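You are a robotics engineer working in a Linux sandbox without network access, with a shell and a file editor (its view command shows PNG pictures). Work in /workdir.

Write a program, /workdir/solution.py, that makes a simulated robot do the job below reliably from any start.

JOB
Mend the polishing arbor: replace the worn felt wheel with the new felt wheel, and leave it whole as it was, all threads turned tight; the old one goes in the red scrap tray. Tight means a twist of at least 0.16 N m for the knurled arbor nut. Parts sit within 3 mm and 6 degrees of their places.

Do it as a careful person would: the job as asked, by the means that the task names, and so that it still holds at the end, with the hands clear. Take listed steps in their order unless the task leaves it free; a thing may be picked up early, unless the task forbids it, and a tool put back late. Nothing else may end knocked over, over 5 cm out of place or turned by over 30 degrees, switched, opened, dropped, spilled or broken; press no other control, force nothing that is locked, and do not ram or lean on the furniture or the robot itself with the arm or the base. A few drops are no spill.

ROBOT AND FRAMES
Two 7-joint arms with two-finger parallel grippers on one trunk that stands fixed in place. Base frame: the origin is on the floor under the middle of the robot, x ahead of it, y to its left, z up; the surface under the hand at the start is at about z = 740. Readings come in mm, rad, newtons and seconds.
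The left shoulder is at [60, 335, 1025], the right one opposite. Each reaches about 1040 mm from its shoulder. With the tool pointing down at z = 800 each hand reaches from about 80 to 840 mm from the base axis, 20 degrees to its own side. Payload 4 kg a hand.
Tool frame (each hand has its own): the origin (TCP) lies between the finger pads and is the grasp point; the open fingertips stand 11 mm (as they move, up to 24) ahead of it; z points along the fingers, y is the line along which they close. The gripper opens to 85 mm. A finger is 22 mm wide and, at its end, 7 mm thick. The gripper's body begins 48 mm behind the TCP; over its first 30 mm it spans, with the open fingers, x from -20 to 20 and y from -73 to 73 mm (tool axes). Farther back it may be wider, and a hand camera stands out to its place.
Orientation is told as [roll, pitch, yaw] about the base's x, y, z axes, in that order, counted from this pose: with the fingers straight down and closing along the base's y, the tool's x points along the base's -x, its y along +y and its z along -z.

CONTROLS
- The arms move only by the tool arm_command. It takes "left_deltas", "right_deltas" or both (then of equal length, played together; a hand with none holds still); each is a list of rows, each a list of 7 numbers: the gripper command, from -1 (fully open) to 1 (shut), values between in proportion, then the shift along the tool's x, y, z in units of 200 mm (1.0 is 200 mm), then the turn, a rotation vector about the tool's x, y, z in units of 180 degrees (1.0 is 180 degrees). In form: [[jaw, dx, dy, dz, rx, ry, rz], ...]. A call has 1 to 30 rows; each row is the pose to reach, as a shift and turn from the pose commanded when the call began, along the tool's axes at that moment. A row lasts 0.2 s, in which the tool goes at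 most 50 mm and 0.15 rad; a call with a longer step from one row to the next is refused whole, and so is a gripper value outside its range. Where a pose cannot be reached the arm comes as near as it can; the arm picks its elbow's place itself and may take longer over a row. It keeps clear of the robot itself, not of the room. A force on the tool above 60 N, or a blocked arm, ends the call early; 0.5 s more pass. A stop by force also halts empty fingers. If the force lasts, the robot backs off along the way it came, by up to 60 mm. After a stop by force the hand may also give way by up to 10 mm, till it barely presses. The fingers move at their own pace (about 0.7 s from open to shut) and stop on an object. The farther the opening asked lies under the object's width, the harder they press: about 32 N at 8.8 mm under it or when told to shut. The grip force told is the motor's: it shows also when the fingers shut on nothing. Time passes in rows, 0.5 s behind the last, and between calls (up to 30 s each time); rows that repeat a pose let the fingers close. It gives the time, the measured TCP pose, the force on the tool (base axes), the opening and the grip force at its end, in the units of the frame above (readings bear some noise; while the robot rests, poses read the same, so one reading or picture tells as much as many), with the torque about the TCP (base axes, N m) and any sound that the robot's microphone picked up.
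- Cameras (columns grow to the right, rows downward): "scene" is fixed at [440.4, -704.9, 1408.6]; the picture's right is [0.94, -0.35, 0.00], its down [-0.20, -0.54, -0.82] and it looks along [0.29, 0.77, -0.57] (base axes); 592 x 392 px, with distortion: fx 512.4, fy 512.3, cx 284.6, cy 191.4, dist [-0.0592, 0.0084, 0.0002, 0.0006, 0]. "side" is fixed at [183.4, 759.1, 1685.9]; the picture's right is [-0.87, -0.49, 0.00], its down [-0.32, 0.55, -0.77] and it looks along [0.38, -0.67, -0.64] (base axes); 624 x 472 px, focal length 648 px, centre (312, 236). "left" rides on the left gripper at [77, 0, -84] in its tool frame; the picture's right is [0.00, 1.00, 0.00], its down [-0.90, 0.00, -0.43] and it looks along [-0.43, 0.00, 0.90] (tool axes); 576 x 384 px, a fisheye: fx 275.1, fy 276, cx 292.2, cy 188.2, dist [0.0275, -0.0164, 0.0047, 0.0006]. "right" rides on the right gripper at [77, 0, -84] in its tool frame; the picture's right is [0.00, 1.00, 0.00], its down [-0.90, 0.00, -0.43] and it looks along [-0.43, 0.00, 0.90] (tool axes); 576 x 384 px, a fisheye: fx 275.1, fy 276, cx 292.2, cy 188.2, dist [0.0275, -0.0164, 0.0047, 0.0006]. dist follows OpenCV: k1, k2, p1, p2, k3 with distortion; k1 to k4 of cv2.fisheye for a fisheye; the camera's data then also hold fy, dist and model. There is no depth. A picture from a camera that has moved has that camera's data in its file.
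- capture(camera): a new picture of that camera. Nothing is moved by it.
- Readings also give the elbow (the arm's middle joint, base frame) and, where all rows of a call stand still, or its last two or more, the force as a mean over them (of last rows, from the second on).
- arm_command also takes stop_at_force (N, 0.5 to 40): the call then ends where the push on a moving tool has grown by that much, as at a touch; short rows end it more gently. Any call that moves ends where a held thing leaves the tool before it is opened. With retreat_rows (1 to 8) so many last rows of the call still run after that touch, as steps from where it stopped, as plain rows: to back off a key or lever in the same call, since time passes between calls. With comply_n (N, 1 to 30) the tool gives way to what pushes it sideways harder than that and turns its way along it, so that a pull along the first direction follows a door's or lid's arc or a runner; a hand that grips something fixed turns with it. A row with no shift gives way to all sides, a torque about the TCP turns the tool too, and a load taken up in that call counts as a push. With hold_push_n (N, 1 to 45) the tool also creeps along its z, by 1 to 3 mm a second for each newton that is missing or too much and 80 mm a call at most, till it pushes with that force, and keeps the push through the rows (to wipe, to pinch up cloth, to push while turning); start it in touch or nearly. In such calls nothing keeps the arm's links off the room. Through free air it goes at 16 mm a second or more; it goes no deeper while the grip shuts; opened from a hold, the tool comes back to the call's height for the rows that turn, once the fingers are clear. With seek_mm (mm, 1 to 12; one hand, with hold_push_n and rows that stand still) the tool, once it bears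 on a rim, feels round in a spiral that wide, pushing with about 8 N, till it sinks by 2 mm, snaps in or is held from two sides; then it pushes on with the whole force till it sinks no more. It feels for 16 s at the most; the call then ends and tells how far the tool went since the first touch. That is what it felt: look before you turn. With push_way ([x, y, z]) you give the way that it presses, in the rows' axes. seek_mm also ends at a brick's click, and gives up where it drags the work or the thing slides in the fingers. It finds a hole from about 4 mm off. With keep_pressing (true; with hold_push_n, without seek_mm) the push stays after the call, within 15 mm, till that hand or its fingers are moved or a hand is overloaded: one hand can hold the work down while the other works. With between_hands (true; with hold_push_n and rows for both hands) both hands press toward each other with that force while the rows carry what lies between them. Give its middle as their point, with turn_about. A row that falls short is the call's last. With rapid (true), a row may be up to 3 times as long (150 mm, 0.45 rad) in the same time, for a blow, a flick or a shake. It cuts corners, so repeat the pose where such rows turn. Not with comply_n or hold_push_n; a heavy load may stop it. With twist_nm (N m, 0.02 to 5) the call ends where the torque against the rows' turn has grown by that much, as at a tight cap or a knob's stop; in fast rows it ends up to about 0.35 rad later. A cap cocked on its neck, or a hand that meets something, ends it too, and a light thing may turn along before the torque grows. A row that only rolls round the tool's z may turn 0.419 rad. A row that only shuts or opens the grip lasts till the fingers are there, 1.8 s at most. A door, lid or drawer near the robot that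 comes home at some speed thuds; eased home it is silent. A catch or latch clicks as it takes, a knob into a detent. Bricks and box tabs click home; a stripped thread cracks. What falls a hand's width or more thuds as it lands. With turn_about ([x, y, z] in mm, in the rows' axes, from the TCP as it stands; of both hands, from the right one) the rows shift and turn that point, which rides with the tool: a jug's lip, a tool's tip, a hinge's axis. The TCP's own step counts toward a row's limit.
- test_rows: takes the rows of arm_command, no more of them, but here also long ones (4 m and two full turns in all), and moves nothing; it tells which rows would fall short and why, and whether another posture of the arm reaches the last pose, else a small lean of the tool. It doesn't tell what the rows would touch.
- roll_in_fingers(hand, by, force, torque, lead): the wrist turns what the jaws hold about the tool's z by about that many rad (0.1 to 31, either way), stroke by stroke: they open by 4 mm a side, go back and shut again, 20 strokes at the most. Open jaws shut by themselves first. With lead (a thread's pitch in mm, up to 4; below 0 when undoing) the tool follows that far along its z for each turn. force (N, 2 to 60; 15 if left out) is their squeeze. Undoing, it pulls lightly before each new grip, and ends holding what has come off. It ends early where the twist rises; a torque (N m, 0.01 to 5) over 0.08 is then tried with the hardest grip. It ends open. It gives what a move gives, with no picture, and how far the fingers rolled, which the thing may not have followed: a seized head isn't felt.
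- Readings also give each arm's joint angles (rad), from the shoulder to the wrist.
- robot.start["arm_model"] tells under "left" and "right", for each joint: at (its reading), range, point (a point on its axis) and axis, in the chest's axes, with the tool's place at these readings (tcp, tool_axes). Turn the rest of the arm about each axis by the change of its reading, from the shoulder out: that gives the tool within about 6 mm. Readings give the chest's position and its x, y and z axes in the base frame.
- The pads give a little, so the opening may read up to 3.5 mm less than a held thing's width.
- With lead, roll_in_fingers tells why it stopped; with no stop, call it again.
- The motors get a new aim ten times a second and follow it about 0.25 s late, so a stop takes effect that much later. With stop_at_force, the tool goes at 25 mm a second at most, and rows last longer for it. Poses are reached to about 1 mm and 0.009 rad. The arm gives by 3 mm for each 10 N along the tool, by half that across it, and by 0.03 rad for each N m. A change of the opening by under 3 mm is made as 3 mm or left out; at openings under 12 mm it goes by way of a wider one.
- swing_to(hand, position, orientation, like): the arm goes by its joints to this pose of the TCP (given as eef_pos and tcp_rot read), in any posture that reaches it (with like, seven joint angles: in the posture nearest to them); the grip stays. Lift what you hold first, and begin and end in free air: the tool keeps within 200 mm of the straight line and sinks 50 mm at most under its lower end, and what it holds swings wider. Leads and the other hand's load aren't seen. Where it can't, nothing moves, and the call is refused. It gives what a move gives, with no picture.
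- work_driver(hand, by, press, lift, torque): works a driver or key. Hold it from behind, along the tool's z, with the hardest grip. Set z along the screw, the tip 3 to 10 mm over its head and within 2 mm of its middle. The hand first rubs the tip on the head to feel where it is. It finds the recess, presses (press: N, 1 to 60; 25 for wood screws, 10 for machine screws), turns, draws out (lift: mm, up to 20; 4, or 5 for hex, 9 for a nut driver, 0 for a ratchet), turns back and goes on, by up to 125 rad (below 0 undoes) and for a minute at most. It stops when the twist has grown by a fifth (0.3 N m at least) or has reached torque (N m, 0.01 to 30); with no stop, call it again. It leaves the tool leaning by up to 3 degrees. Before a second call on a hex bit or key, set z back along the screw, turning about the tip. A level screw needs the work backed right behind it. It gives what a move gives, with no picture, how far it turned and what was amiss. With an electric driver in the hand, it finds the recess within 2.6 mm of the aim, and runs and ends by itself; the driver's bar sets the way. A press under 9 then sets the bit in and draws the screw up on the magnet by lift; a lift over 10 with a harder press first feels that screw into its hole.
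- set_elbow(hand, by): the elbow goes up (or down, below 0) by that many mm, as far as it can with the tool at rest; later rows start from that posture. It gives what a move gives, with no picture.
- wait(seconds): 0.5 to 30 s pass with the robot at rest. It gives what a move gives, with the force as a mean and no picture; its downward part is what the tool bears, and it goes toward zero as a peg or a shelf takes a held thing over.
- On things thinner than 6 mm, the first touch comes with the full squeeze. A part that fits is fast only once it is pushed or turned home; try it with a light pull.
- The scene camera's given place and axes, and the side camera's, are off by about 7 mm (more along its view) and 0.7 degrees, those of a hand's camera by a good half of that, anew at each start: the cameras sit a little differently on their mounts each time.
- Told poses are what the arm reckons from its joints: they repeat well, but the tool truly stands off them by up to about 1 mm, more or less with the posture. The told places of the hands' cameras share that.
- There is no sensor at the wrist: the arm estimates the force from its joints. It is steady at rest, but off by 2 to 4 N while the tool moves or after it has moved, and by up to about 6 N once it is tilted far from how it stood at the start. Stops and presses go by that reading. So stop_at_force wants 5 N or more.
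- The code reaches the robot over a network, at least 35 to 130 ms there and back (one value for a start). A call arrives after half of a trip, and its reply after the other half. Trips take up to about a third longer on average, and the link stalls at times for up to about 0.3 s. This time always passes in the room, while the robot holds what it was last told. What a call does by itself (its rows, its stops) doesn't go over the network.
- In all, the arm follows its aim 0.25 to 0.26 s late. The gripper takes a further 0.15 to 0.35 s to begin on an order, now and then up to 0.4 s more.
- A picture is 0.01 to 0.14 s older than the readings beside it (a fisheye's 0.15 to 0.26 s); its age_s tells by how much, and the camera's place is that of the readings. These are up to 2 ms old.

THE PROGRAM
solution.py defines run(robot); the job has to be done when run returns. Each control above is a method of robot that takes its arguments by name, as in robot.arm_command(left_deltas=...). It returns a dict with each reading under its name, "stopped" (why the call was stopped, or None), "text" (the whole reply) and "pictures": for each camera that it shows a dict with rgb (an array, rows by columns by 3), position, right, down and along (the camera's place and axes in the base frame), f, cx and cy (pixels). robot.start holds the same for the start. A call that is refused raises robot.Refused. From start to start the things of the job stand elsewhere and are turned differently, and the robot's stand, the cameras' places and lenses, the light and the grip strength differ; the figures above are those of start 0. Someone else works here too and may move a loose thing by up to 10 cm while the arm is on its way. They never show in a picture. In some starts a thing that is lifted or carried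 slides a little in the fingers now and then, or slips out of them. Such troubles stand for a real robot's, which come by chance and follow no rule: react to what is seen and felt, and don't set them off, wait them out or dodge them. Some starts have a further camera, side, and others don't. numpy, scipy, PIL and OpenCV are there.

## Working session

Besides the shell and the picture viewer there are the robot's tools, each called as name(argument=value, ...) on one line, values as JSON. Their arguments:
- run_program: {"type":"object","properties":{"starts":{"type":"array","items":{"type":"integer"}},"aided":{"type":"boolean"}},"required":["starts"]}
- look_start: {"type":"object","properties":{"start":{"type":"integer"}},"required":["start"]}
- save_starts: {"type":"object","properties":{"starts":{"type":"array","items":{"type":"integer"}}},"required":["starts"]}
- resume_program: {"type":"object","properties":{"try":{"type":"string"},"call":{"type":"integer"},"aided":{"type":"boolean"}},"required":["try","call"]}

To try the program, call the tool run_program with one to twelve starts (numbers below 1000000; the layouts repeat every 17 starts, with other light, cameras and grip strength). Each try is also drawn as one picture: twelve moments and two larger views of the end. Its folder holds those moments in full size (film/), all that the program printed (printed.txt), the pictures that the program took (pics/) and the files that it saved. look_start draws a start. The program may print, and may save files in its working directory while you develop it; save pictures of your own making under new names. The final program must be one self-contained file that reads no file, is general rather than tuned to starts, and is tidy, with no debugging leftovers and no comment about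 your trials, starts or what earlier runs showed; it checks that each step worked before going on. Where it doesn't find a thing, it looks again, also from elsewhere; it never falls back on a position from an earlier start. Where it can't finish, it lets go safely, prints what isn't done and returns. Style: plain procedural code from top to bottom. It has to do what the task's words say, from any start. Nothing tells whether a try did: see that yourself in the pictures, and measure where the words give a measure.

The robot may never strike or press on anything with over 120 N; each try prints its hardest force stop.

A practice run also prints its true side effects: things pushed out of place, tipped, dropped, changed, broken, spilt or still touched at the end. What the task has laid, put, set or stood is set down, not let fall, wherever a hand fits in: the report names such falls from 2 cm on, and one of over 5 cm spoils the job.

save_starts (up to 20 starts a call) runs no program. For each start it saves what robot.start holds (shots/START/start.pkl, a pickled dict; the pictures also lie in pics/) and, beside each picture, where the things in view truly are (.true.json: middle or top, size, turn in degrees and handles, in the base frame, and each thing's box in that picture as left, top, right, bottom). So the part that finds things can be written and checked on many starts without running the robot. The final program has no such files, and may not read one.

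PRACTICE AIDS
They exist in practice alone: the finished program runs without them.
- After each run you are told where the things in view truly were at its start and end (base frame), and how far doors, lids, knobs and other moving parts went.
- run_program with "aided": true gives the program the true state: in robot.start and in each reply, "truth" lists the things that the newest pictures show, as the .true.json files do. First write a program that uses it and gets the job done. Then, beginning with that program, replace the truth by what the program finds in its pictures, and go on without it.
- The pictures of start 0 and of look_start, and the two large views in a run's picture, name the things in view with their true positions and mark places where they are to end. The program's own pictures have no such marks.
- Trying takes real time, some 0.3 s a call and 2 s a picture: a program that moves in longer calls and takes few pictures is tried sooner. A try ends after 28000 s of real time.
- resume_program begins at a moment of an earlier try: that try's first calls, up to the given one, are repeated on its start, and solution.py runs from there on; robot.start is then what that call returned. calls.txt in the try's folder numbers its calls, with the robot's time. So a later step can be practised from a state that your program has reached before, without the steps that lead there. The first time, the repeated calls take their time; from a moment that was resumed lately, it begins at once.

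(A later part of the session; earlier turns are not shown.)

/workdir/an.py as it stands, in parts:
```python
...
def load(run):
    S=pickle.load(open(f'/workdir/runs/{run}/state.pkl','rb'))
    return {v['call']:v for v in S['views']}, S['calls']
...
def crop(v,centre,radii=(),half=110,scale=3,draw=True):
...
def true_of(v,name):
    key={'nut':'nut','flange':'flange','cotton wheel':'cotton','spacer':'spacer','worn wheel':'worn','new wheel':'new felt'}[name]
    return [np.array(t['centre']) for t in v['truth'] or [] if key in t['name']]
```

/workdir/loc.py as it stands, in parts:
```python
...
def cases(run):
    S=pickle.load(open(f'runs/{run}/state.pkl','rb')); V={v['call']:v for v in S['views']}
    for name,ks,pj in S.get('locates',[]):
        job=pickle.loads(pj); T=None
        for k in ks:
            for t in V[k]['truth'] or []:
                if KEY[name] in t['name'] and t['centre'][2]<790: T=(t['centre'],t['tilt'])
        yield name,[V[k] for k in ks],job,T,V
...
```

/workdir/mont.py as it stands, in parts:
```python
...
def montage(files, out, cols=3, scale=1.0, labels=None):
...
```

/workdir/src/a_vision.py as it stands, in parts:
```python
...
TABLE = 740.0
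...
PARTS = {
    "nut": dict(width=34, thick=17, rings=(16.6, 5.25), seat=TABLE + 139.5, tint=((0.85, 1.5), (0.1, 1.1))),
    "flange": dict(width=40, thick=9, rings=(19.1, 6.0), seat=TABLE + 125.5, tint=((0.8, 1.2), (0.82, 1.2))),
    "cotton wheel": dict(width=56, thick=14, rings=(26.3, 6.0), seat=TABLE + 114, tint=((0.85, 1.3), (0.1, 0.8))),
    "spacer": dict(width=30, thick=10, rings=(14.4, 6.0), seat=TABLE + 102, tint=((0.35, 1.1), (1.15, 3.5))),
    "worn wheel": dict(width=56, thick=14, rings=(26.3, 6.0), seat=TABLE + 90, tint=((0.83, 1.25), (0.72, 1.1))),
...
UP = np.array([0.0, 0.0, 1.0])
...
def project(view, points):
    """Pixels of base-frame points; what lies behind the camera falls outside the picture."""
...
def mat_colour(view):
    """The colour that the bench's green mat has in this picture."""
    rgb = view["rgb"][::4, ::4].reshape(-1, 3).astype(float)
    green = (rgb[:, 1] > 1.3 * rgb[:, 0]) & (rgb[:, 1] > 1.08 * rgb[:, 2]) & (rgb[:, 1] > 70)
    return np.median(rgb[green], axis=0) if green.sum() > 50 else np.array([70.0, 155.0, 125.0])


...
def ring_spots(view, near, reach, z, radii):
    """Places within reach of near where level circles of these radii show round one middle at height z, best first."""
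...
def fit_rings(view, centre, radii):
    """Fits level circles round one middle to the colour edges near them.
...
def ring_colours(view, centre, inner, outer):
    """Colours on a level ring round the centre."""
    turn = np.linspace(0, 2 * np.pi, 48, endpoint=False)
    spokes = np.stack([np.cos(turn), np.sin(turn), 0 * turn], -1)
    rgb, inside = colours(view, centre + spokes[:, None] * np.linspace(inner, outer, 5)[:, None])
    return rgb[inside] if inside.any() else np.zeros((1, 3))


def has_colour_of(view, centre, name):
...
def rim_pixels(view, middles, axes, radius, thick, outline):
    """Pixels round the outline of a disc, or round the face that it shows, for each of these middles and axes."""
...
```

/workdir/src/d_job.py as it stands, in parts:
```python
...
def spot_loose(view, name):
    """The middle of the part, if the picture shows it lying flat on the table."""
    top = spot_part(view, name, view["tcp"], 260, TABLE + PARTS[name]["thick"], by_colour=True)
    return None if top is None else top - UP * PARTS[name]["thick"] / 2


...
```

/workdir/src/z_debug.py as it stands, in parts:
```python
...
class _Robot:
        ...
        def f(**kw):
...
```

```bash
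cd /workdir && cat > l6.py <<'EOF'
from loc import *
rows=[]
# all views with a nut on the table: upright or upturned, by truth or by case
def test(v,xy,label):
    out=''
    for nm,rings,z in (('up',(16.6,5.25),757),('collar',(10,5.25),757),('knurl',(16.6,),751.5)):
        c,r,sh=fit_rings(v,np.array([*xy,z]),rings)
        out+=' %s d%.1f r%s s%s'%(nm,np.linalg.norm(c[:2]-xy),r.round(1),sh.round(2))
    d=np.linalg.norm(v['position'][:2]-xy); h=v['position'][2]-757
    print(label,v['call'],'ang%2d h%3d'%(np.degrees(np.arctan2(d,h)),h),'loose',spot_loose(v,'nut') is not None,out)
C=pickle.load(open('v/cases.pkl','rb')); ims=[]
for r,i,xy in ((15,8,(550,-29.5)),(15,14,(550,-43)),(3,6,(638,-100.5))):
    c=[c for c in C if c[0]=='013_start%d'%r and c[1]==i][0]
    for v in c[3]: test(v,np.array(xy),'down'); ims.append(crop(v,[*xy,752],half=30,scale=5))
for run in ('012_start12','012_start13','012_start0','012_start8'):
    V,_=load(run); n=0
    for k,v in V.items():
        for t in v['truth'] or []:
            if 'nut' in t['name'] and t['centre'][2]<760:
                p=project(v,np.array(t['centre'],float))
                d=np.linalg.norm(v['position'][:2]-t['centre'][:2]); h=v['position'][2]-757
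                if 20<p[0]<550 and 20<p[1]<230 and d/h<0.9 and n<5 and h<300:
                    n+=1; test(v,np.array(t['centre'][:2],float),'%s t%s'%(run,t['tilt'])); ims.append(crop(v,t['centre'],half=30,scale=5))
montage(ims,'v/m.png',cols=5,scale=0.7)
EOF
python l6.py
```

```text
down 679 ang36 h254 loose True  up d0.4 r[13.7  4.3] s[0.71 1.  ] collar d0.5 r[13.4  4.3] s[0.61 1.  ] knurl d0.7 r[17.] s[1.]
down 681 ang35 h253 loose False  up d0.5 r[13.6  4.2] s[0.65 1.  ] collar d0.5 r[13.5  4.2] s[0.65 1.  ] knurl d0.4 r[17.] s[1.]
down 683 ang10 h254 loose True  up d0.4 r[16.5  4.5] s[1. 1.] collar d0.5 r[9.6 4.5] s[0.86 1.  ] knurl d0.7 r[16.9] s[1.]
down 685 ang34 h253 loose False  up d0.4 r[13.6  4.2] s[0.64 1.  ] collar d0.4 r[13.4  4.2] s[0.68 1.  ] knurl d0.7 r[17.] s[1.]
down 687 ang35 h253 loose False  up d0.8 r[13.6  4.3] s[0.67 1.  ] collar d0.8 r[12.9  4.3] s[0.54 1.  ] knurl d0.8 r[17.] s[1.]
down 868 ang36 h253 loose False  up d0.5 r[13.6  4.4] s[0.72 1.  ] collar d0.5 r[13.6  4.4] s[0.72 1.  ] knurl d0.4 r[17.] s[1.]
down 870 ang35 h254 loose False  up d0.3 r[13.7  4.3] s[0.64 1.  ] collar d0.4 r[13.5  4.3] s[0.78 1.  ] knurl d0.5 r[17.] s[1.]
down 872 ang10 h253 loose True  up d0.3 r[16.5  4.5] s[1. 1.] collar d0.2 r[9.8 4.5] s[0.68 1.  ] knurl d0.3 r[16.8] s[1.]
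down 874 ang34 h254 loose False  up d0.5 r[13.6  4.2] s[0.65 1.  ] collar d0.5 r[13.5  4.2] s[0.67 1.  ] knurl d0.6 r[17.] s[1.]
down 876 ang36 h254 loose False  up d1.0 r[13.6  4.2] s[0.71 1.  ] collar d0.9 r[13.1  4.2] s[0.57 1.  ] knurl d0.9 r[17.] s[1.]
down 592 ang36 h251 loose True  up d0.5 r[13.3  4.9] s[0.65 1.  ] collar d0.5 r[10.7  4.9] s[0.67 1.  ] knurl d0.9 r[16.7] s[1.]
down 594 ang34 h251 loose False  up d0.7 r[13.3  4.8] s[0.61 1.  ] collar d0.5 r[10.6  4.8] s[0.64 1.  ] knurl d1.0 r[16.8] s[1.]
down 596 ang10 h250 loose True  up d0.6 r[16.3  4.8] s[1.   0.97] collar d0.6 r[10.2  4.9] s[1. 1.] knurl d0.7 r[16.7] s[1.]
down 598 ang34 h251 loose False  up d0.5 r[13.3  4.8] s[0.58 1.  ] collar d0.4 r[11.3  4.8] s[0.5 1. ] knurl d0.5 r[16.9] s[1.]
down 600 ang36 h250 loose False  up d0.8 r[13.4  4.9] s[0.67 1.  ] collar d0.8 r[11.1  4.9] s[0.49 1.  ] knurl d0.6 r[16.8] s[1.]
012_start12 t0 94 ang17 h255 loose True  up d0.6 r[16.8  4.7] s[1. 1.] collar d0.6 r[4.7 4.7] s[1. 1.] knurl d1.5 r[17.2] s[1.]
012_start12 t0 96 ang31 h255 loose True  up d0.5 r[17.   4.4] s[1. 1.] collar d0.4 r[4.4 4.4] s[1. 1.] knurl d3.6 r[17.3] s[1.]
012_start12 t0 110 ang22 h255 loose True  up d1.1 r[16.8  4.9] s[1. 1.] collar d1.2 r[4.9 4.9] s[1. 1.] knurl d2.9 r[17.1] s[1.]
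012_start12 t0 124 ang25 h255 loose True  up d0.7 r[16.7  4.8] s[1. 1.] collar d0.7 r[4.8 4.8] s[1. 1.] knurl d1.9 r[17.1] s[1.]
012_start12 t0 138 ang31 h254 loose True  up d0.6 r[17.   4.7] s[0.85 1.  ] collar d0.6 r[4.7 4.7] s[1. 1.] knurl d3.6 r[17.3] s[0.83]
012_start13 t0 98 ang31 h254 loose True  up d1.1 r[16.7  5.1] s[1. 1.] collar d1.2 r[5.1 5.1] s[1. 1.] knurl d4.3 r[17.] s[1.]
012_start13 t0 112 ang22 h255 loose True  up d0.6 r[16.7  4.8] s[1. 1.] collar d0.6 r[4.8 4.8] s[1. 1.] knurl d1.5 r[17.1] s[1.]
012_start13 t0 126 ang31 h254 loose True  up d0.7 r[17.   4.6] s[1. 1.] collar d0.7 r[4.6 4.6] s[1. 1.] knurl d2.7 r[17.3] s[1.]
012_start13 t0 140 ang32 h254 loose True  up d2.2 r[16.5  6.3] s[0.29 0.31] collar d2.3 r[12.1  2.1] s[0.32 0.72] knurl d0.6 r[16.9] s[0.33]
012_start13 t0 149 ang33 h252 loose True  up d5.9 r[17.4  4.7] s[1. 1.] collar d0.8 r[12.5  0.4] s[0.36 0.89] knurl d4.3 r[17.8] s[1.]
012_start0 t0 92 ang30 h247 loose True  up d1.9 r[17.   4.7] s[1. 1.] collar d1.9 r[4.7 4.7] s[1. 1.] knurl d5.2 r[17.4] s[1.]
012_start0 t0 110 ang40 h248 loose True  up d2.4 r[16.7  4.8] s[0.99 1.  ] collar d2.6 r[4.9 4.9] s[1. 1.] knurl d4.3 r[15.5] s[0.56]
012_start0 t0 124 ang19 h247 loose True  up d1.2 r[16.7  4.7] s[1. 1.] collar d1.1 r[4.8 4.8] s[1. 1.] knurl d1.3 r[17.1] s[1.]
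012_start0 t0 139 ang30 h247 loose True  up d1.8 r[16.8  4.2] s[0.69 1.  ] collar d1.9 r[4.2 4.2] s[1. 1.] knurl d4.9 r[17.6] s[0.68]
012_start0 t0 148 ang31 h253 loose True  up d2.2 r[15.   7.4] s[0.39 0.58] collar d2.1 r[7.3 7.3] s[0.54 0.57] knurl d1.3 r[15.2] s[0.42]
012_start8 t0 98 ang40 h250 loose True  up d0.3 r[16.5  5.2] s[0.97 1.  ] collar d0.4 r[5.2 5.2] s[1. 1.] knurl d4.9 r[16.9] s[0.97]
012_start8 t0 115 ang17 h250 loose True  up d0.7 r[16.8  5. ] s[1. 1.] collar d0.7 r[5. 5.] s[1. 1.] knurl d2.3 r[17.1] s[1.]
012_start8 t0 129 ang41 h251 loose True  up d0.1 r[16.7  5. ] s[1. 1.] collar d0.1 r[5. 5.] s[1. 1.] knurl d4.7 r[17.] s[1.]
012_start8 t0 155 ang32 h251 loose True  up d4.5 r[22.2  7.7] s[0.26 0.  ] collar d1.1 r[10.2  6.6] s[0.11 0.  ] knurl d12.7 r[28.1] s[0.22]
012_start8 t0 164 ang32 h252 loose True  up d2.9 r[16.9  4.7] s[1. 1.] collar d2.9 r[4.7 4.7] s[1. 1.] knurl d1.6 r[17.3] s[1.]
```

View /workdir/v/m.png

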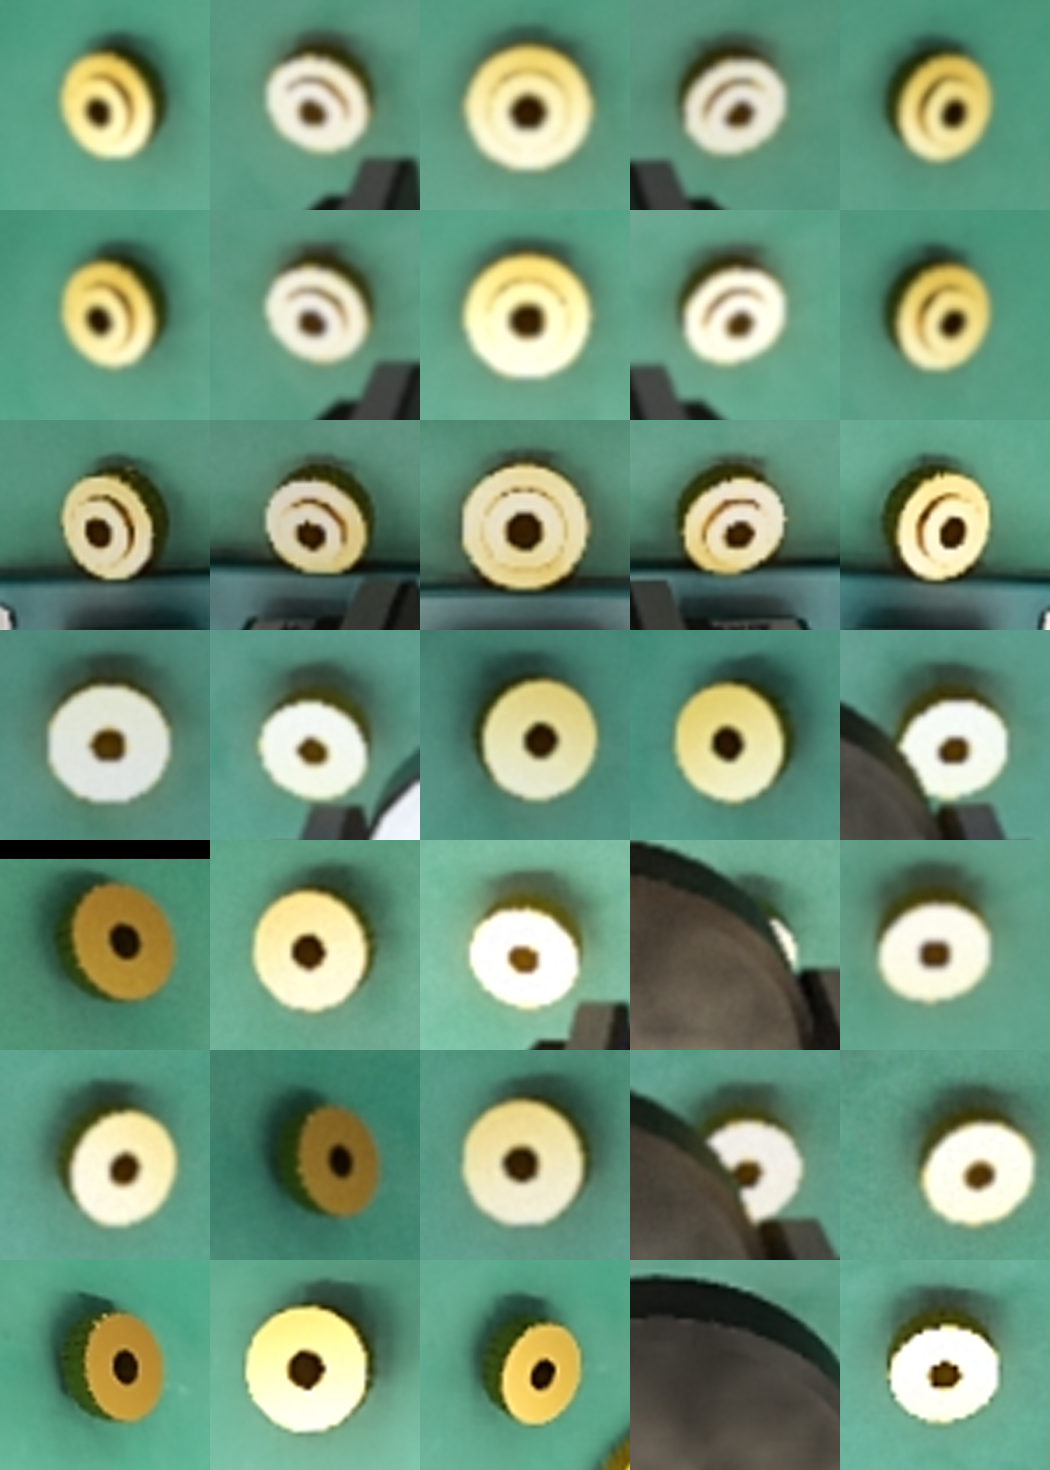

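```bash
cd /workdir && cat > l7.py <<'EOF'
from loc import *
import multiprocessing as mp
def one(run):
    V,_=load(run); out=[]; ims=[]; n=0; hit=0
    for k,v in V.items():
        if v['tcp'][2]<900 or not v['truth']: continue
        for name in PARTS:
            m=spot_loose(v,name)
            if m is None: continue
            hit+=1
            T=[c for c in true_of(v,name) if np.linalg.norm(c-m)<15]
            if not T:
                near=min(v['truth'],key=lambda t:np.linalg.norm(project(v,np.array(t.get('centre',t.get('top')),float))-project(v,m)))
                out.append('%s #%d %s at %s near %s %s'%(run,k,name,m.round(),near['name'],near.get('centre'))); ims.append(crop(v,m,half=35,scale=3))
    return out,ims,hit
if __name__=='__main__':
    with mp.Pool(2) as P:
        A=[]
        for out,ims,hit in P.imap(one,['012_start0','012_start8','012_start12','013_start3']):
            print(hit,'hits'); print('\n'.join(out)); A+=ims
    montage(A[:40],'v/m.png',cols=8,scale=0.8)
EOF
OMP_NUM_THREADS=1 OPENBLAS_NUM_THREADS=1 timeout 550 python l7.py | cut -c1-150
```

```text
133 hits
012_start0 #4 flange at [566. 160. 744.] near odds tin [566.0, 155.0, 749.0]
012_start0 #11 flange at [662. -48. 744.] near sisal wheel [700.0, -100.0, 806.0]
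012_start0 #13 nut at [ 919. -144.  748.] near leaflet [939.0, -168.0, 873.0]
012_start0 #16 nut at [738. -88. 748.] near worn felt wheel [700.0, -100.0, 830.0]
012_start0 #16 cotton wheel at [748. -80. 747.] near worn felt wheel [700.0, -100.0, 830.0]
012_start0 #22 cotton wheel at [ 713. -113.  747.] near sisal wheel [700.0, -100.0, 806.0]
012_start0 #24 flange at [ 700. -138.  744.] near worn felt wheel [700.0, -100.0, 830.0]
012_start0 #24 cotton wheel at [ 712. -136.  747.] near worn felt wheel [700.0, -100.0, 830.0]
012_start0 #76 flange at [672. -50. 744.] near new felt wheel [775.0, -41.0, 747.0]
012_start0 #124 spacer at [570. 159. 745.] near steel test ball [566.0, 155.0, 752.0]
012_start0 #156 new wheel at [ 581. -165.  747.] near arbor flange [582.0, -170.0, 744.0]
012_start0 #158 new wheel at [ 577. -170.  747.] near arbor flange [582.0, -170.0, 744.0]
012_start0 #162 cotton wheel at [583. -44. 747.] near knurled arbor nut [582.0, -42.0, 748.0]
012_start0 #164 new wheel at [ 586. -177.  747.] near arbor flange [582.0, -170.0, 744.0]
012_start0 #166 cotton wheel at [587. -46. 747.] near knurled arbor nut [582.0, -42.0, 748.0]
012_start0 #168 new wheel at [ 578. -174.  747.] near arbor flange [582.0, -170.0, 744.0]
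012_start0 #183 flange at [777. -45. 744.] near new felt wheel [775.0, -41.0, 747.0]
012_start0 #183 cotton wheel at [581. -45. 747.] near knurled arbor nut [582.0, -42.0, 748.0]
012_start0 #186 flange at [957.  16. 744.] near new felt wheel [775.0, -41.0, 747.0]
012_start0 #186 new wheel at [953.  17. 747.] near new felt wheel [775.0, -41.0, 747.0]
012_start0 #198 nut at [ 693. -247.  748.] near cotton wheel [694.0, -250.0, 747.0]
012_start0 #217 nut at [ 693. -247.  748.] near cotton wheel [694.0, -250.0, 747.0]
012_start0 #252 worn wheel at [ 583. -171.  747.] near arbor flange [582.0, -170.0, 744.0]
012_start0 #327 nut at [742. 151. 748.] near worn felt wheel [740.0, 148.0, 751.0]
012_start0 #327 cotton wheel at [ 738. -109.  747.] near arbor spacer [700.0, -100.0, 842.0]
135 hits
012_start8 #6 spacer at [563. 260. 745.] near odds tin [581.0, 252.0, 749.0]
012_start8 #11 flange at [ 777. -134.  744.] near arbor flange [700.0, -150.0, 865.0]
012_start8 #11 cotton wheel at [ 775. -134.  747.] near arbor flange [700.0, -150.0, 865.0]
012_start8 #16 nut at [ 752. -144.  748.] near cotton wheel [700.0, -150.0, 854.0]
012_start8 #16 cotton wheel at [ 764. -140.  747.] near arbor flange [700.0, -150.0, 865.0]
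012_start8 #20 cotton wheel at [ 753. -146.  747.] near cotton wheel [700.0, -150.0, 854.0]
012_start8 #22 nut at [ 720. -179.  748.] near cotton wheel [700.0, -150.0, 854.0]
012_start8 #22 flange at [ 728. -174.  744.] near cotton wheel [700.0, -150.0, 854.0]
012_start8 #22 cotton wheel at [ 720. -180.  747.] near cotton wheel [700.0, -150.0, 854.0]
012_start8 #36 nut at [ 742. -170.  748.] near worn felt wheel [700.0, -150.0, 830.0]
012_start8 #129 flange at [ 670. -201.  744.] near sisal wheel [700.0, -150.0, 806.0]
012_start8 #155 nut at [604. -16. 748.] near cotton wheel [630.0, -10.0, 747.0]
012_start8 #164 flange at [ 501. -124.  744.] near worn felt wheel [503.0, -122.0, 747.0]
012_start8 #176 flange at [ 505. -124.  744.] near worn felt wheel [503.0, -122.0, 747.0]
012_start8 #180 flange at [ 505. -120.  744.] near worn felt wheel [503.0, -122.0, 747.0]
012_start8 #186 flange at [ 501. -124.  744.] near worn felt wheel [503.0, -122.0, 747.0]
012_start8 #188 flange at [ 504. -122.  744.] near worn felt wheel [503.0, -122.0, 747.0]
012_start8 #202 nut at [627.   0. 748.] near cotton wheel [630.0, -10.0, 747.0]
012_start8 #311 flange at [726.  98. 744.] near red scrap tray None
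012_start8 #323 nut at [752.  98. 748.] near worn felt wheel [741.0, 99.0, 751.0]
012_start8 #323 flange at [ 748. -156.  744.] near arbor spacer [700.0, -150.0, 842.0]
012_start8 #323 cotton wheel at [ 746. -156.  747.] near arbor spacer [700.0, -150.0, 842.0]
161 hits
012_start12 #4 nut at [622. 140. 748.] near red scrap tray None
012_start12 #4 spacer at [545. 269. 745.] near steel test ball [535.0, 274.0, 752.0]
012_start12 #6 nut at [803.  60. 748.] near scrap tray [690.0, 150.0, 755.0]
012_start12 #6 flange at [682. -49. 744.] near sisal wheel [650.0, -100.0, 806.0]
012_start12 #6 new wheel at [806.  60. 747.] near scrap tray [690.0, 150.0, 755.0]
012_start12 #11 flange at [693. -71. 744.] near worn felt wheel [650.0, -100.0, 830.0]
012_start12 #13 nut at [ 832. -210.  748.] near new felt wheel [699.0, -232.0, 747.0]
012_start12 #13 cotton wheel at [ 661. -100.  747.] near sisal wheel [650.0, -100.0, 806.0]
012_start12 #16 nut at [ 845. -213.  748.] near new felt wheel [699.0, -232.0, 747.0]
012_start12 #16 cotton wheel at [ 843. -212.  747.] near new felt wheel [699.0, -232.0, 747.0]
012_start12 #20 nut at [ 846. -216.  748.] near new felt wheel [699.0, -232.0, 747.0]
012_start12 #22 nut at [ 838. -221.  748.] near new felt wheel [699.0, -232.0, 747.0]
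012_start12 #22 cotton wheel at [ 838. -220.  747.] near new felt wheel [699.0, -232.0, 747.0]
012_start12 #24 nut at [ 825. -213.  748.] near new felt wheel [699.0, -232.0, 747.0]
012_start12 #24 cotton wheel at [ 631. -149.  747.] near cotton wheel [650.0, -100.0, 854.0]
012_start12 #26 nut at [ 824. -207.  748.] near new felt wheel [699.0, -232.0, 747.0]
012_start12 #28 cotton wheel at [ 599. -107.  747.] near cotton wheel [650.0, -100.0, 854.0]
012_start12 #32 nut at [ 833. -216.  748.] near new felt wheel [699.0, -232.0, 747.0]
012_start12 #36 nut at [887. -41. 748.] near leaflet [889.0, -77.0, 873.0]
012_start12 #36 cotton wheel at [ 851. -218.  747.] near new felt wheel [699.0, -232.0, 747.0]
012_start12 #96 flange at [633. -80. 744.] near arbor flange [454.0, -42.0, 904.0]
012_start12 #185 flange at [683. -52. 744.] near sisal wheel [650.0, -100.0, 806.0]
012_start12 #185 cotton wheel at [ 650. -119.  747.] near sisal wheel [650.0, -100.0, 806.0]
012_start12 #188 nut at [845.  72. 748.] near red scrap tray None
012_start12 #223 nut at [807.  71. 748.] near worn felt wheel [689.0, 146.0, 751.0]
012_start12 #223 flange at [684. -51. 744.] near sisal wheel [650.0, -100.0, 806.0]
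012_start12 #227 nut at [ 912. -177.  748.] near leaflet [889.0, -77.0, 873.0]
012_start12 #233 nut at [ 842. -200.  748.] near leaflet [889.0, -77.0, 873.0]
012_start12 #270 nut at [ 551. -201.  748.] near cotton wheel [550.0, -202.0, 747.0]
012_start12 #311 nut at [688. 148. 748.] near red scrap tray None
012_start12 #320 flange at [ 633. -107.  744.] near sisal wheel [650.0, -100.0, 806.0]
012_start12 #340 flange at [ 632. -107.  744.] near sisal wheel [650.0, -100.0, 806.0]
012_start12 #356 flange at [637. -88. 744.] near sisal wheel [650.0, -100.0, 806.0]
176 hits
013_start3 #11 flange at [ 691. -123.  744.] near sisal wheel [700.0, -100.0, 806.0]
013_start3 #11 cotton wheel at [760. -64. 747.] near cotton wheel [700.0, -100.0, 854.0]
013_start3 #13 nut at [ 908. -150.  748.] near knurled arbor nut [700.0, -100.0, 879.0]
013_start3 #24 cotton wheel at [ 915. -156.  747.] near new felt wheel [786.0, -7.0, 747.0]
013_start3 #32 cotton wheel at [ 923. -153.  747.] near knurled arbor nut [700.0, -100.0, 879.0]
013_start3 #34 cotton wheel at [ 928. -154.  747.] near knurled arbor nut [700.0, -100.0, 879.0]
013_start3 #36 cotton wheel at [ 929. -150.  747.] near knurled arbor nut [700.0, -100.0, 879.0]
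013_start3 #136 nut at [733. -39. 748.] near worn felt wheel [700.0, -100.0, 830.0]
013_start3 #138 nut at [740. -32. 748.] near worn felt wheel [700.0, -100.0, 830.0]
013_start3 #171 nut at [ 586. -102.  748.] near cotton wheel [582.0, -106.0, 747.0]
013_start3 #171 flange at [890. 137. 744.] near scrap tray [740.0, 150.0, 755.0]
013_start3 #173 nut at [ 583. -104.  748.] near cotton wheel [582.0, -106.0, 747.0]
013_start3 #173 flange at [ 705. -145.  744.] near arbor flange [705.0, -169.0, 753.0]
013_start3 #177 nut at [ 581. -108.  748.] near cotton wheel [582.0, -106.0, 747.0]
013_start3 #181 nut at [ 582. -108.  748.] near cotton wheel [582.0, -106.0, 747.0]
013_start3 #181 flange at [ 670. -151.  744.] near arbor flange [705.0, -169.0, 753.0]
013_start3 #195 nut at [ 584. -104.  748.] near cotton wheel [582.0, -106.0, 747.0]
013_start3 #277 flange at [742. 158. 744.] near scrap tray [740.0, 150.0, 755.0]
013_start3 #292 nut at [ 912. -147.  748.] near new felt wheel [699.0, -100.0, 900.0]
013_start3 #331 flange at [742. 157. 744.] near worn felt wheel [737.0, 149.0, 751.0]
013_start3 #355 nut at [ 582. -106.  748.] near cotton wheel [582.0, -106.0, 747.0]
013_start3 #355 worn wheel at [ 640. -100.  747.] near knurled arbor nut [638.0, -99.0, 748.0]
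013_start3 #378 worn wheel at [ 640. -100.  747.] near knurled arbor nut [638.0, -99.0, 748.0]
013_start3 #383 spacer at [ 765. -140.  745.] near arbor spacer [700.0, -100.0, 842.0]
013_start3 #393 nut at [728. 153. 748.] near red scrap tray None
013_start3 #393 flange at [685. 125. 744.] near red scrap tray None
013_start3 #393 spacer at [602. 316. 745.] near odds tin [599.0, 316.0, 749.0]
013_start3 #395 flange at [671. -51. 744.] near knurled arbor nut [638.0, -99.0, 748.0]
013_start3 #398 nut at [718. 146. 748.] near red scrap tray None
013_start3 #398 flange at [ 671. -156.  744.] near arbor flange [705.0, -169.0, 753.0]
013_start3 #400 flange at [ 643. -101.  744.] near knurled arbor nut [638.0, -99.0, 748.0]
013_start3 #402 flange at [ 671. -153.  744.] near arbor flange [705.0, -169.0, 753.0]
013_start3 #404 nut at [ 606. -130.  748.] near cotton wheel [605.0, -130.0, 768.0]
013_start3 #404 cotton wheel at [ 607. -128.  747.] near cotton wheel [605.0, -130.0, 768.0]
013_start3 #406 nut at [ 604. -124.  748.] near cotton wheel [605.0, -130.0, 768.0]
013_start3 #421 flange at [ 672. -153.  744.] near arbor flange [705.0, -169.0, 753.0]
013_start3 #442 nut at [ 550. -171.  748.] near cotton wheel [550.0, -170.0, 747.0]
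013_start3 #463 cotton wheel at [771. -64. 747.] near cotton wheel [700.0, -100.0, 854.0]
013_start3 #465 nut at [ 762. -167.  748.] near cotton wheel [700.0, -100.0, 854.0]
013_start3 #465 flange at [743. 155. 744.] near worn felt wheel [737.0, 149.0, 751.0]
013_start3 #467 flange at [744. 157. 744.] near worn felt wheel [737.0, 149.0, 751.0]
013_start3 #469 cotton wheel at [727. -55. 747.] near cotton wheel [700.0, -100.0, 854.0]
013_start3 #488 cotton wheel at [800. -98. 747.] near cotton wheel [700.0, -100.0, 854.0]
013_start3 #494 cotton wheel at [ 764. -170.  747.] near cotton wheel [700.0, -100.0, 854.0]
013_start3 #496 cotton wheel at [ 797. -128.  747.] near cotton wheel [700.0, -100.0, 854.0]
013_start3 #500 flange at [ 670. -150.  744.] near arbor flange [705.0, -169.0, 753.0]
013_start3 #521 cotton wheel at [747. -40. 747.] near cotton wheel [700.0, -100.0, 854.0]
013_start3 #524 flange at [ 734. -151.  744.] near arbor flange [717.0, -225.0, 760.0]
013_start3 #529 flange at [743. 156. 744.] near worn felt wheel [737.0, 149.0, 751.0]
013_start3 #573 cotton wheel at [ 931. -150.  747.] near arbor flange [700.0, -100.0, 898.0]
013_start3 #582 flange at [726. 140. 744.] near red scrap tray None
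013_start3 #590 flange at [726. 141. 744.] near red scrap tray None
013_start3 #592 nut at [883. 135. 748.] near scrap tray [740.0, 150.0, 755.0]
013_start3 #592 spacer at [602. 321. 745.] near steel test ball [599.0, 316.0, 752.0]
013_start3 #594 flange at [735. 158. 744.] near worn felt wheel [737.0, 149.0, 751.0]
013_start3 #598 flange at [687. -85. 744.] near knurled arbor nut [638.0, -100.0, 748.0]
013_start3 #598 cotton wheel at [ 640. -100.  747.] near knurled arbor nut [638.0, -100.0, 748.0]
013_start3 #598 worn wheel at [ 640. -100.  747.] near knurled arbor nut [638.0, -100.0, 748.0]
013_start3 #600 flange at [ 670. -151.  744.] near knurled arbor nut [638.0, -100.0, 748.0]
013_start3 #600 worn wheel at [639. -99. 747.] near knurled arbor nut [638.0, -100.0, 748.0]
013_start3 #658 nut at [ 742. -113.  748.] near arbor spacer [700.0, -100.0, 842.0]
013_start3 #658 flange at [ 747. -113.  744.] near arbor spacer [700.0, -100.0, 842.0]
013_start3 #658 cotton wheel at [ 930. -150.  747.] near knurled arbor nut [699.0, -100.0, 902.0]
```

```bash
cd /workdir && cat > l8.py <<'EOF'
from loc import *
import multiprocessing as mp
def tint(rgb,name,mat):
    ratios = (rgb[..., ::2] + 3) / (rgb[..., 1:2] + 3)
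    low, high = np.transpose(PARTS[name]["tint"])
    return ((ratios>low)&(ratios<high)).all(-1)&(rgb.max(-1)>0.2*mat[1])
def one(run):
    V,_=load(run); out=[]
    for k,v in V.items():
        if v['tcp'][2]<900 or not v['truth'] or k<40: continue
        mat=mat_colour(v)
        for name in PARTS:
            rim,bore=PARTS[name]['rings']; W=PARTS[name]['width']/2; between=(rim+W)/2; z=TABLE+PARTS[name]['thick']
            for n,guess in enumerate(ring_spots(v,v['tcp'],260,z,(between,bore))):
                c,radii,shown=fit_rings(v,guess,(between,bore))
                if not (rim - 0.8 < radii[0] < W + 0.9 and -1.5 < radii[1] - bore < 0.7 and shown.min() > 0.35 and shown.sum() > 1.2 and has_colour_of(v,c,name)): continue
                m=c-UP*PARTS[name]['thick']/2
                T=[t for t in true_of(v,name) if np.linalg.norm(t-m)<15]
                near=min(v['truth'],key=lambda t:np.linalg.norm(project(v,np.array(t.get('centre',t.get('top')),float))-project(v,m)))
                ins=tint(ring_colours(v,c,bore+2,rim-2),name,mat).mean()
                edge=tint(ring_colours(v,c,rim-4,rim-2),name,mat).mean()
                px=rim_pixels(v,m[None],UP[None],W+3,PARTS[name]['thick']+4,True)
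                o=tint(cv2.remap(v['rgb'].astype(np.float32),px.astype(np.float32),None,cv2.INTER_LINEAR),name,mat).mean()
                borec=np.median(ring_colours(v,c,0,bore-2.5),axis=0).max()/np.median(ring_colours(v,c,bore+2,rim-2),axis=0).max()
                out.append((run,k,name,bool(T),n,ins,edge,o,borec,shown,radii-[between,bore],near['name'],m,near.get('tilt'),np.linalg.norm((m-v['position'])[:2])/(v['position'][2]-z)))
    return out
if __name__=='__main__':
    with mp.Pool(2) as P:
        A=sum(P.map(one,sys.argv[2:],1),[])
    pickle.dump(A,open(sys.argv[1],'wb'))
EOF
(OMP_NUM_THREADS=1 OPENBLAS_NUM_THREADS=1 timeout 570 python l8.py v/hits.pkl 012_start0 012_start8 012_start12 013_start3 012_start7 012_start9 012_start10 012_start11 012_start14 012_start15 012_start16 013_start2 011_start1 011_start4 011_start5 011_start6); cat > l9.py <<'EOF'
import pickle,numpy as np
np.set_printoptions(precision=2,suppress=True,linewidth=200)
A=pickle.load(open('v/hits.pkl','rb'))
for name in sorted({a[2] for a in A}):
    for ok in (True,False):
        B=[a for a in A if a[2]==name and a[3]==ok]
        q=lambda f:np.percentile([f(a) for a in B],[0,3,10,50,90,100]) if B else None
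        print(name,ok,len(B),'in',q(lambda a:a[5]),'edge',q(lambda a:a[6]),'out',q(lambda a:a[7]),'bore',q(lambda a:a[8]),'rim',q(lambda a:a[9][0]))
EOF
python l9.py
```

```text
cotton wheel True 223 in [0.63 0.82 0.96 1.   1.   1.  ] edge [0.46 0.66 0.93 1.   1.   1.  ] out [0.   0.   0.   0.   0.   0.42] bore [0.03 0.07 0.14 0.24 0.37 1.03] rim [0.4  0.44 0.58 0.97 1.   1.  ]
cotton wheel False 75 in [0.15 0.29 0.33 0.65 0.91 1.  ] edge [0.   0.   0.   0.65 0.91 1.  ] out [0.   0.   0.   0.46 0.92 1.  ] bore [0.13 0.18 0.21 0.69 1.44 1.7 ] rim [0.36 0.36 0.38 0.53 0.69 0.79]
flange True 315 in [0.88 1.   1.   1.   1.   1.  ] edge [0.72 1.   1.   1.   1.   1.  ] out [0.   0.   0.   0.   0.   0.33] bore [0.03 0.13 0.18 0.34 0.44 0.58] rim [0.38 0.62 0.78 0.97 1.   1.  ]
flange False 279 in [0.  0.  0.  0.5 1.  1. ] edge [0.   0.   0.   0.38 1.   1.  ] out [0.   0.   0.   0.21 1.   1.  ] bore [0.02 0.05 0.1  0.9  1.65 2.04] rim [0.36 0.36 0.38 0.46 0.61 1.  ]
new wheel True 153 in [0.73 0.98 1.   1.   1.   1.  ] edge [0.79 0.94 1.   1.   1.   1.  ] out [0.   0.   0.   0.   0.04 0.42] bore [0.12 0.13 0.17 0.27 0.38 0.71] rim [0.36 0.52 0.66 0.97 1.   1.  ]
new wheel False 25 in [0.45 0.48 0.58 0.61 0.8  1.  ] edge [0.   0.   0.   0.   0.09 1.  ] out [0.   0.   0.   0.   0.13 0.79] bore [0.19 0.21 0.24 0.36 0.44 0.56] rim [0.36 0.36 0.36 0.4  0.47 0.5 ]
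nut True 416 in [0.97 1.   1.   1.   1.   1.  ] edge [1. 1. 1. 1. 1. 1.] out [0.   0.   0.   0.   0.   0.38] bore [0.01 0.06 0.1  0.21 0.38 0.59] rim [0.38 0.6  0.73 1.   1.   1.  ]
nut False 478 in [0.   0.62 0.87 1.   1.   1.  ] edge [0.   0.54 0.88 1.   1.   1.  ] out [0.   0.3  0.38 0.75 1.   1.  ] bore [0.03 0.08 0.14 0.31 1.17 3.4 ] rim [0.36 0.42 0.5  0.62 0.96 1.  ]
spacer True 197 in [0.53 0.68 1.   1.   1.   1.  ] edge [0.48 0.66 1.   1.   1.   1.  ] out [0.   0.   0.   0.   0.   0.29] bore [0.11 0.12 0.14 0.21 0.34 3.18] rim [0.61 0.73 0.97 1.   1.   1.  ]
spacer False 50 in [0.4  0.46 0.79 0.98 1.   1.  ] edge [0.47 0.52 0.74 1.   1.   1.  ] out [0.21 0.44 0.58 1.   1.   1.  ] bore [0.44 0.48 0.52 0.73 1.09 1.54] rim [0.38 0.41 0.48 0.58 0.68 1.  ]
worn wheel True 393 in [0.69 0.81 0.86 1.   1.   1.  ] edge [0.53 0.57 0.62 1.   1.   1.  ] out [0.   0.   0.   0.   0.25 0.38] bore [0.01 0.04 0.07 0.18 0.88 1.23] rim [0.44 0.6  0.65 0.78 0.89 0.99]
worn wheel False 43 in [0.02 0.03 0.05 0.56 0.75 0.86] edge [0.   0.   0.   0.08 0.52 0.79] out [0.   0.   0.   0.08 0.38 0.54] bore [0.34 0.37 0.4  1.13 1.67 2.47] rim [0.36 0.36 0.38 0.44 0.55 0.61]
```

```bash
cd /workdir && cat > l9.py <<'EOF'
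import pickle,numpy as np
np.set_printoptions(precision=2,suppress=True,linewidth=200)
A=pickle.load(open('v/hits.pkl','rb'))
ok=lambda a:a[6]>0.55 and a[7]<0.28 and a[6]-a[7]>0.5 and a[8]<0.7 and a[9][0]>0.5
for name in sorted({a[2] for a in A}):
    T=[a for a in A if a[2]==name and a[3]]; F=[a for a in A if a[2]==name and not a[3]]
    Tk={(a[0],a[1]) for a in T}; Tp={(a[0],a[1]) for a in T if ok(a)}
    print(name,'true views',len(Tk),'kept',len(Tp),'false',len(F),'kept',sum(map(ok,F)))
    for a in F:
        if ok(a): print('    F',a[0],a[1],'n%d in%.2f e%.2f o%.2f b%.2f'%a[4:9],a[9],a[10],a[11],a[12].round(),'slant%.1f'%a[14])
    for a in [a for a in T if (a[0],a[1]) not in Tp and a[14]<0.6][:8]: print('    T',a[0],a[1],'n%d in%.2f e%.2f o%.2f b%.2f'%a[4:9],a[9],a[10],a[13],'slant%.1f'%a[14])
EOF
python l9.py
```

```text
cotton wheel true views 215 kept 194 false 75 kept 0
    T 012_start8 180 n2 in1.00 e1.00 o0.00 b0.26 [0.5 1. ] [1.59 0.22] 0 slant0.5
    T 013_start2 158 n1 in1.00 e1.00 o0.00 b0.30 [0.43 1.  ] [0.9  0.02] 13 slant0.4
    T 013_start2 211 n1 in1.00 e1.00 o0.00 b0.20 [0.44 1.  ] [1.13 0.14] 13 slant0.5
    T 013_start2 211 n7 in0.83 e0.64 o0.38 b1.01 [0.62 0.64] [-0.46  0.65] 13 slant0.5
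    T 013_start2 241 n1 in1.00 e1.00 o0.00 b0.21 [0.42 1.  ] [1.07 0.  ] 13 slant0.4
    T 013_start2 352 n0 in1.00 e1.00 o0.00 b0.24 [0.43 1.  ] [ 0.88 -0.39] 13 slant0.3
    T 013_start2 469 n0 in1.00 e1.00 o0.00 b0.25 [0.49 1.  ] [ 1.01 -0.35] 13 slant0.3
    T 011_start5 186 n0 in1.00 e1.00 o0.00 b0.29 [0.46 1.  ] [1.26 0.08] 0 slant0.5
flange true views 315 kept 303 false 279 kept 2
    F 012_start7 146 n1 in1.00 e1.00 o0.00 b0.54 [1. 1.] [-1.04 -1.29] knurled arbor nut [ 569. -113.  744.] slant0.6
    F 012_start7 154 n1 in1.00 e1.00 o0.00 b0.57 [1. 1.] [-0.94 -1.48] knurled arbor nut [ 569. -113.  744.] slant0.6
    T 012_start0 139 n0 in0.97 e0.99 o0.29 b0.35 [0.79 1.  ] [ 0.02 -0.57] 0 slant0.6
    T 013_start3 136 n0 in1.00 e1.00 o0.21 b0.09 [0.5  0.94] [0.44 0.06] 27 slant0.4
    T 013_start3 138 n0 in1.00 e1.00 o0.17 b0.08 [0.46 0.96] [0.77 0.03] 27 slant0.5
    T 013_start3 307 n0 in1.00 e1.00 o0.17 b0.09 [0.4  0.93] [0.64 0.32] 27 slant0.5
    T 013_start3 454 n1 in0.89 e0.72 o0.21 b0.25 [0.38 0.85] [-0.36 -0.76] 27 slant0.5
    T 013_start3 463 n1 in0.95 e0.87 o0.33 b0.21 [0.49 0.96] [ 0.57 -0.41] 27 slant0.4
    T 013_start3 491 n0 in1.00 e1.00 o0.29 b0.07 [0.71 1.  ] [-0.02 -0.4 ] 27 slant0.4
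    T 012_start15 187 n0 in1.00 e1.00 o0.00 b0.52 [0.43 1.  ] [-0.23  0.18] 0 slant0.6
new wheel true views 153 kept 144 false 25 kept 0
nut true views 416 kept 405 false 478 kept 2
    F 012_start16 161 n7 in0.71 e0.65 o0.04 b0.46 [0.64 0.94] [ 0.94 -1.11] arbor flange [ 542. -109.  748.] slant1.1
    F 012_start16 165 n7 in0.63 e0.60 o0.00 b0.67 [0.54 0.76] [ 0.03 -0.17] arbor flange [ 541. -110.  748.] slant0.9
    T 013_start3 169 n0 in1.00 e1.00 o0.33 b0.37 [0.69 0.99] [-0.3  -0.62] 180 slant0.3
    T 013_start3 175 n0 in1.00 e1.00 o0.29 b0.34 [0.94 0.85] [-0.41 -0.95] 180 slant0.3
    T 013_start3 378 n0 in1.00 e1.00 o0.29 b0.39 [0.47 0.83] [-0.89 -0.73] 180 slant0.5
    T 013_start3 381 n0 in1.00 e1.00 o0.38 b0.30 [0.85 0.79] [-0.03 -1.1 ] 180 slant0.4
    T 013_start3 383 n0 in1.00 e1.00 o0.33 b0.32 [0.94 0.86] [-0.11 -0.3 ] 180 slant0.4
    T 013_start3 395 n0 in1.00 e1.00 o0.29 b0.29 [0.56 0.86] [-0.37 -1.25] 180 slant0.6
    T 013_start3 469 n0 in0.98 e1.00 o0.00 b0.05 [0.38 1.  ] [-0.62 -0.11] 180 slant0.3
spacer true views 195 kept 193 false 50 kept 0
worn wheel true views 336 kept 324 false 43 kept 0
    T 012_start0 194 n1 in1.00 e1.00 o0.00 b0.70 [0.85 1.  ] [1.01 0.02] 0 slant0.3
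    T 012_start12 223 n0 in1.00 e1.00 o0.00 b0.77 [0.78 1.  ] [1.18 0.3 ] 0 slant0.3
    T 012_start7 192 n0 in1.00 e1.00 o0.25 b0.81 [0.86 1.  ] [0.67 0.15] 0 slant0.3
    T 012_start10 193 n0 in1.00 e1.00 o0.00 b0.71 [0.83 1.  ] [1.12 0.05] 0 slant0.3
    T 013_start2 335 n1 in1.00 e1.00 o0.00 b0.72 [0.81 1.  ] [1.02 0.23] 180 slant0.3
    T 011_start1 191 n0 in1.00 e1.00 o0.00 b0.73 [0.85 0.99] [1.04 0.06] 0 slant0.3
    T 011_start4 190 n1 in1.00 e1.00 o0.00 b0.71 [0.78 1.  ] [ 0.87 -0.02] 0 slant0.3
    T 011_start5 194 n1 in1.00 e1.00 o0.00 b0.73 [0.82 1.  ] [1.22 0.15] 0 slant0.3
```

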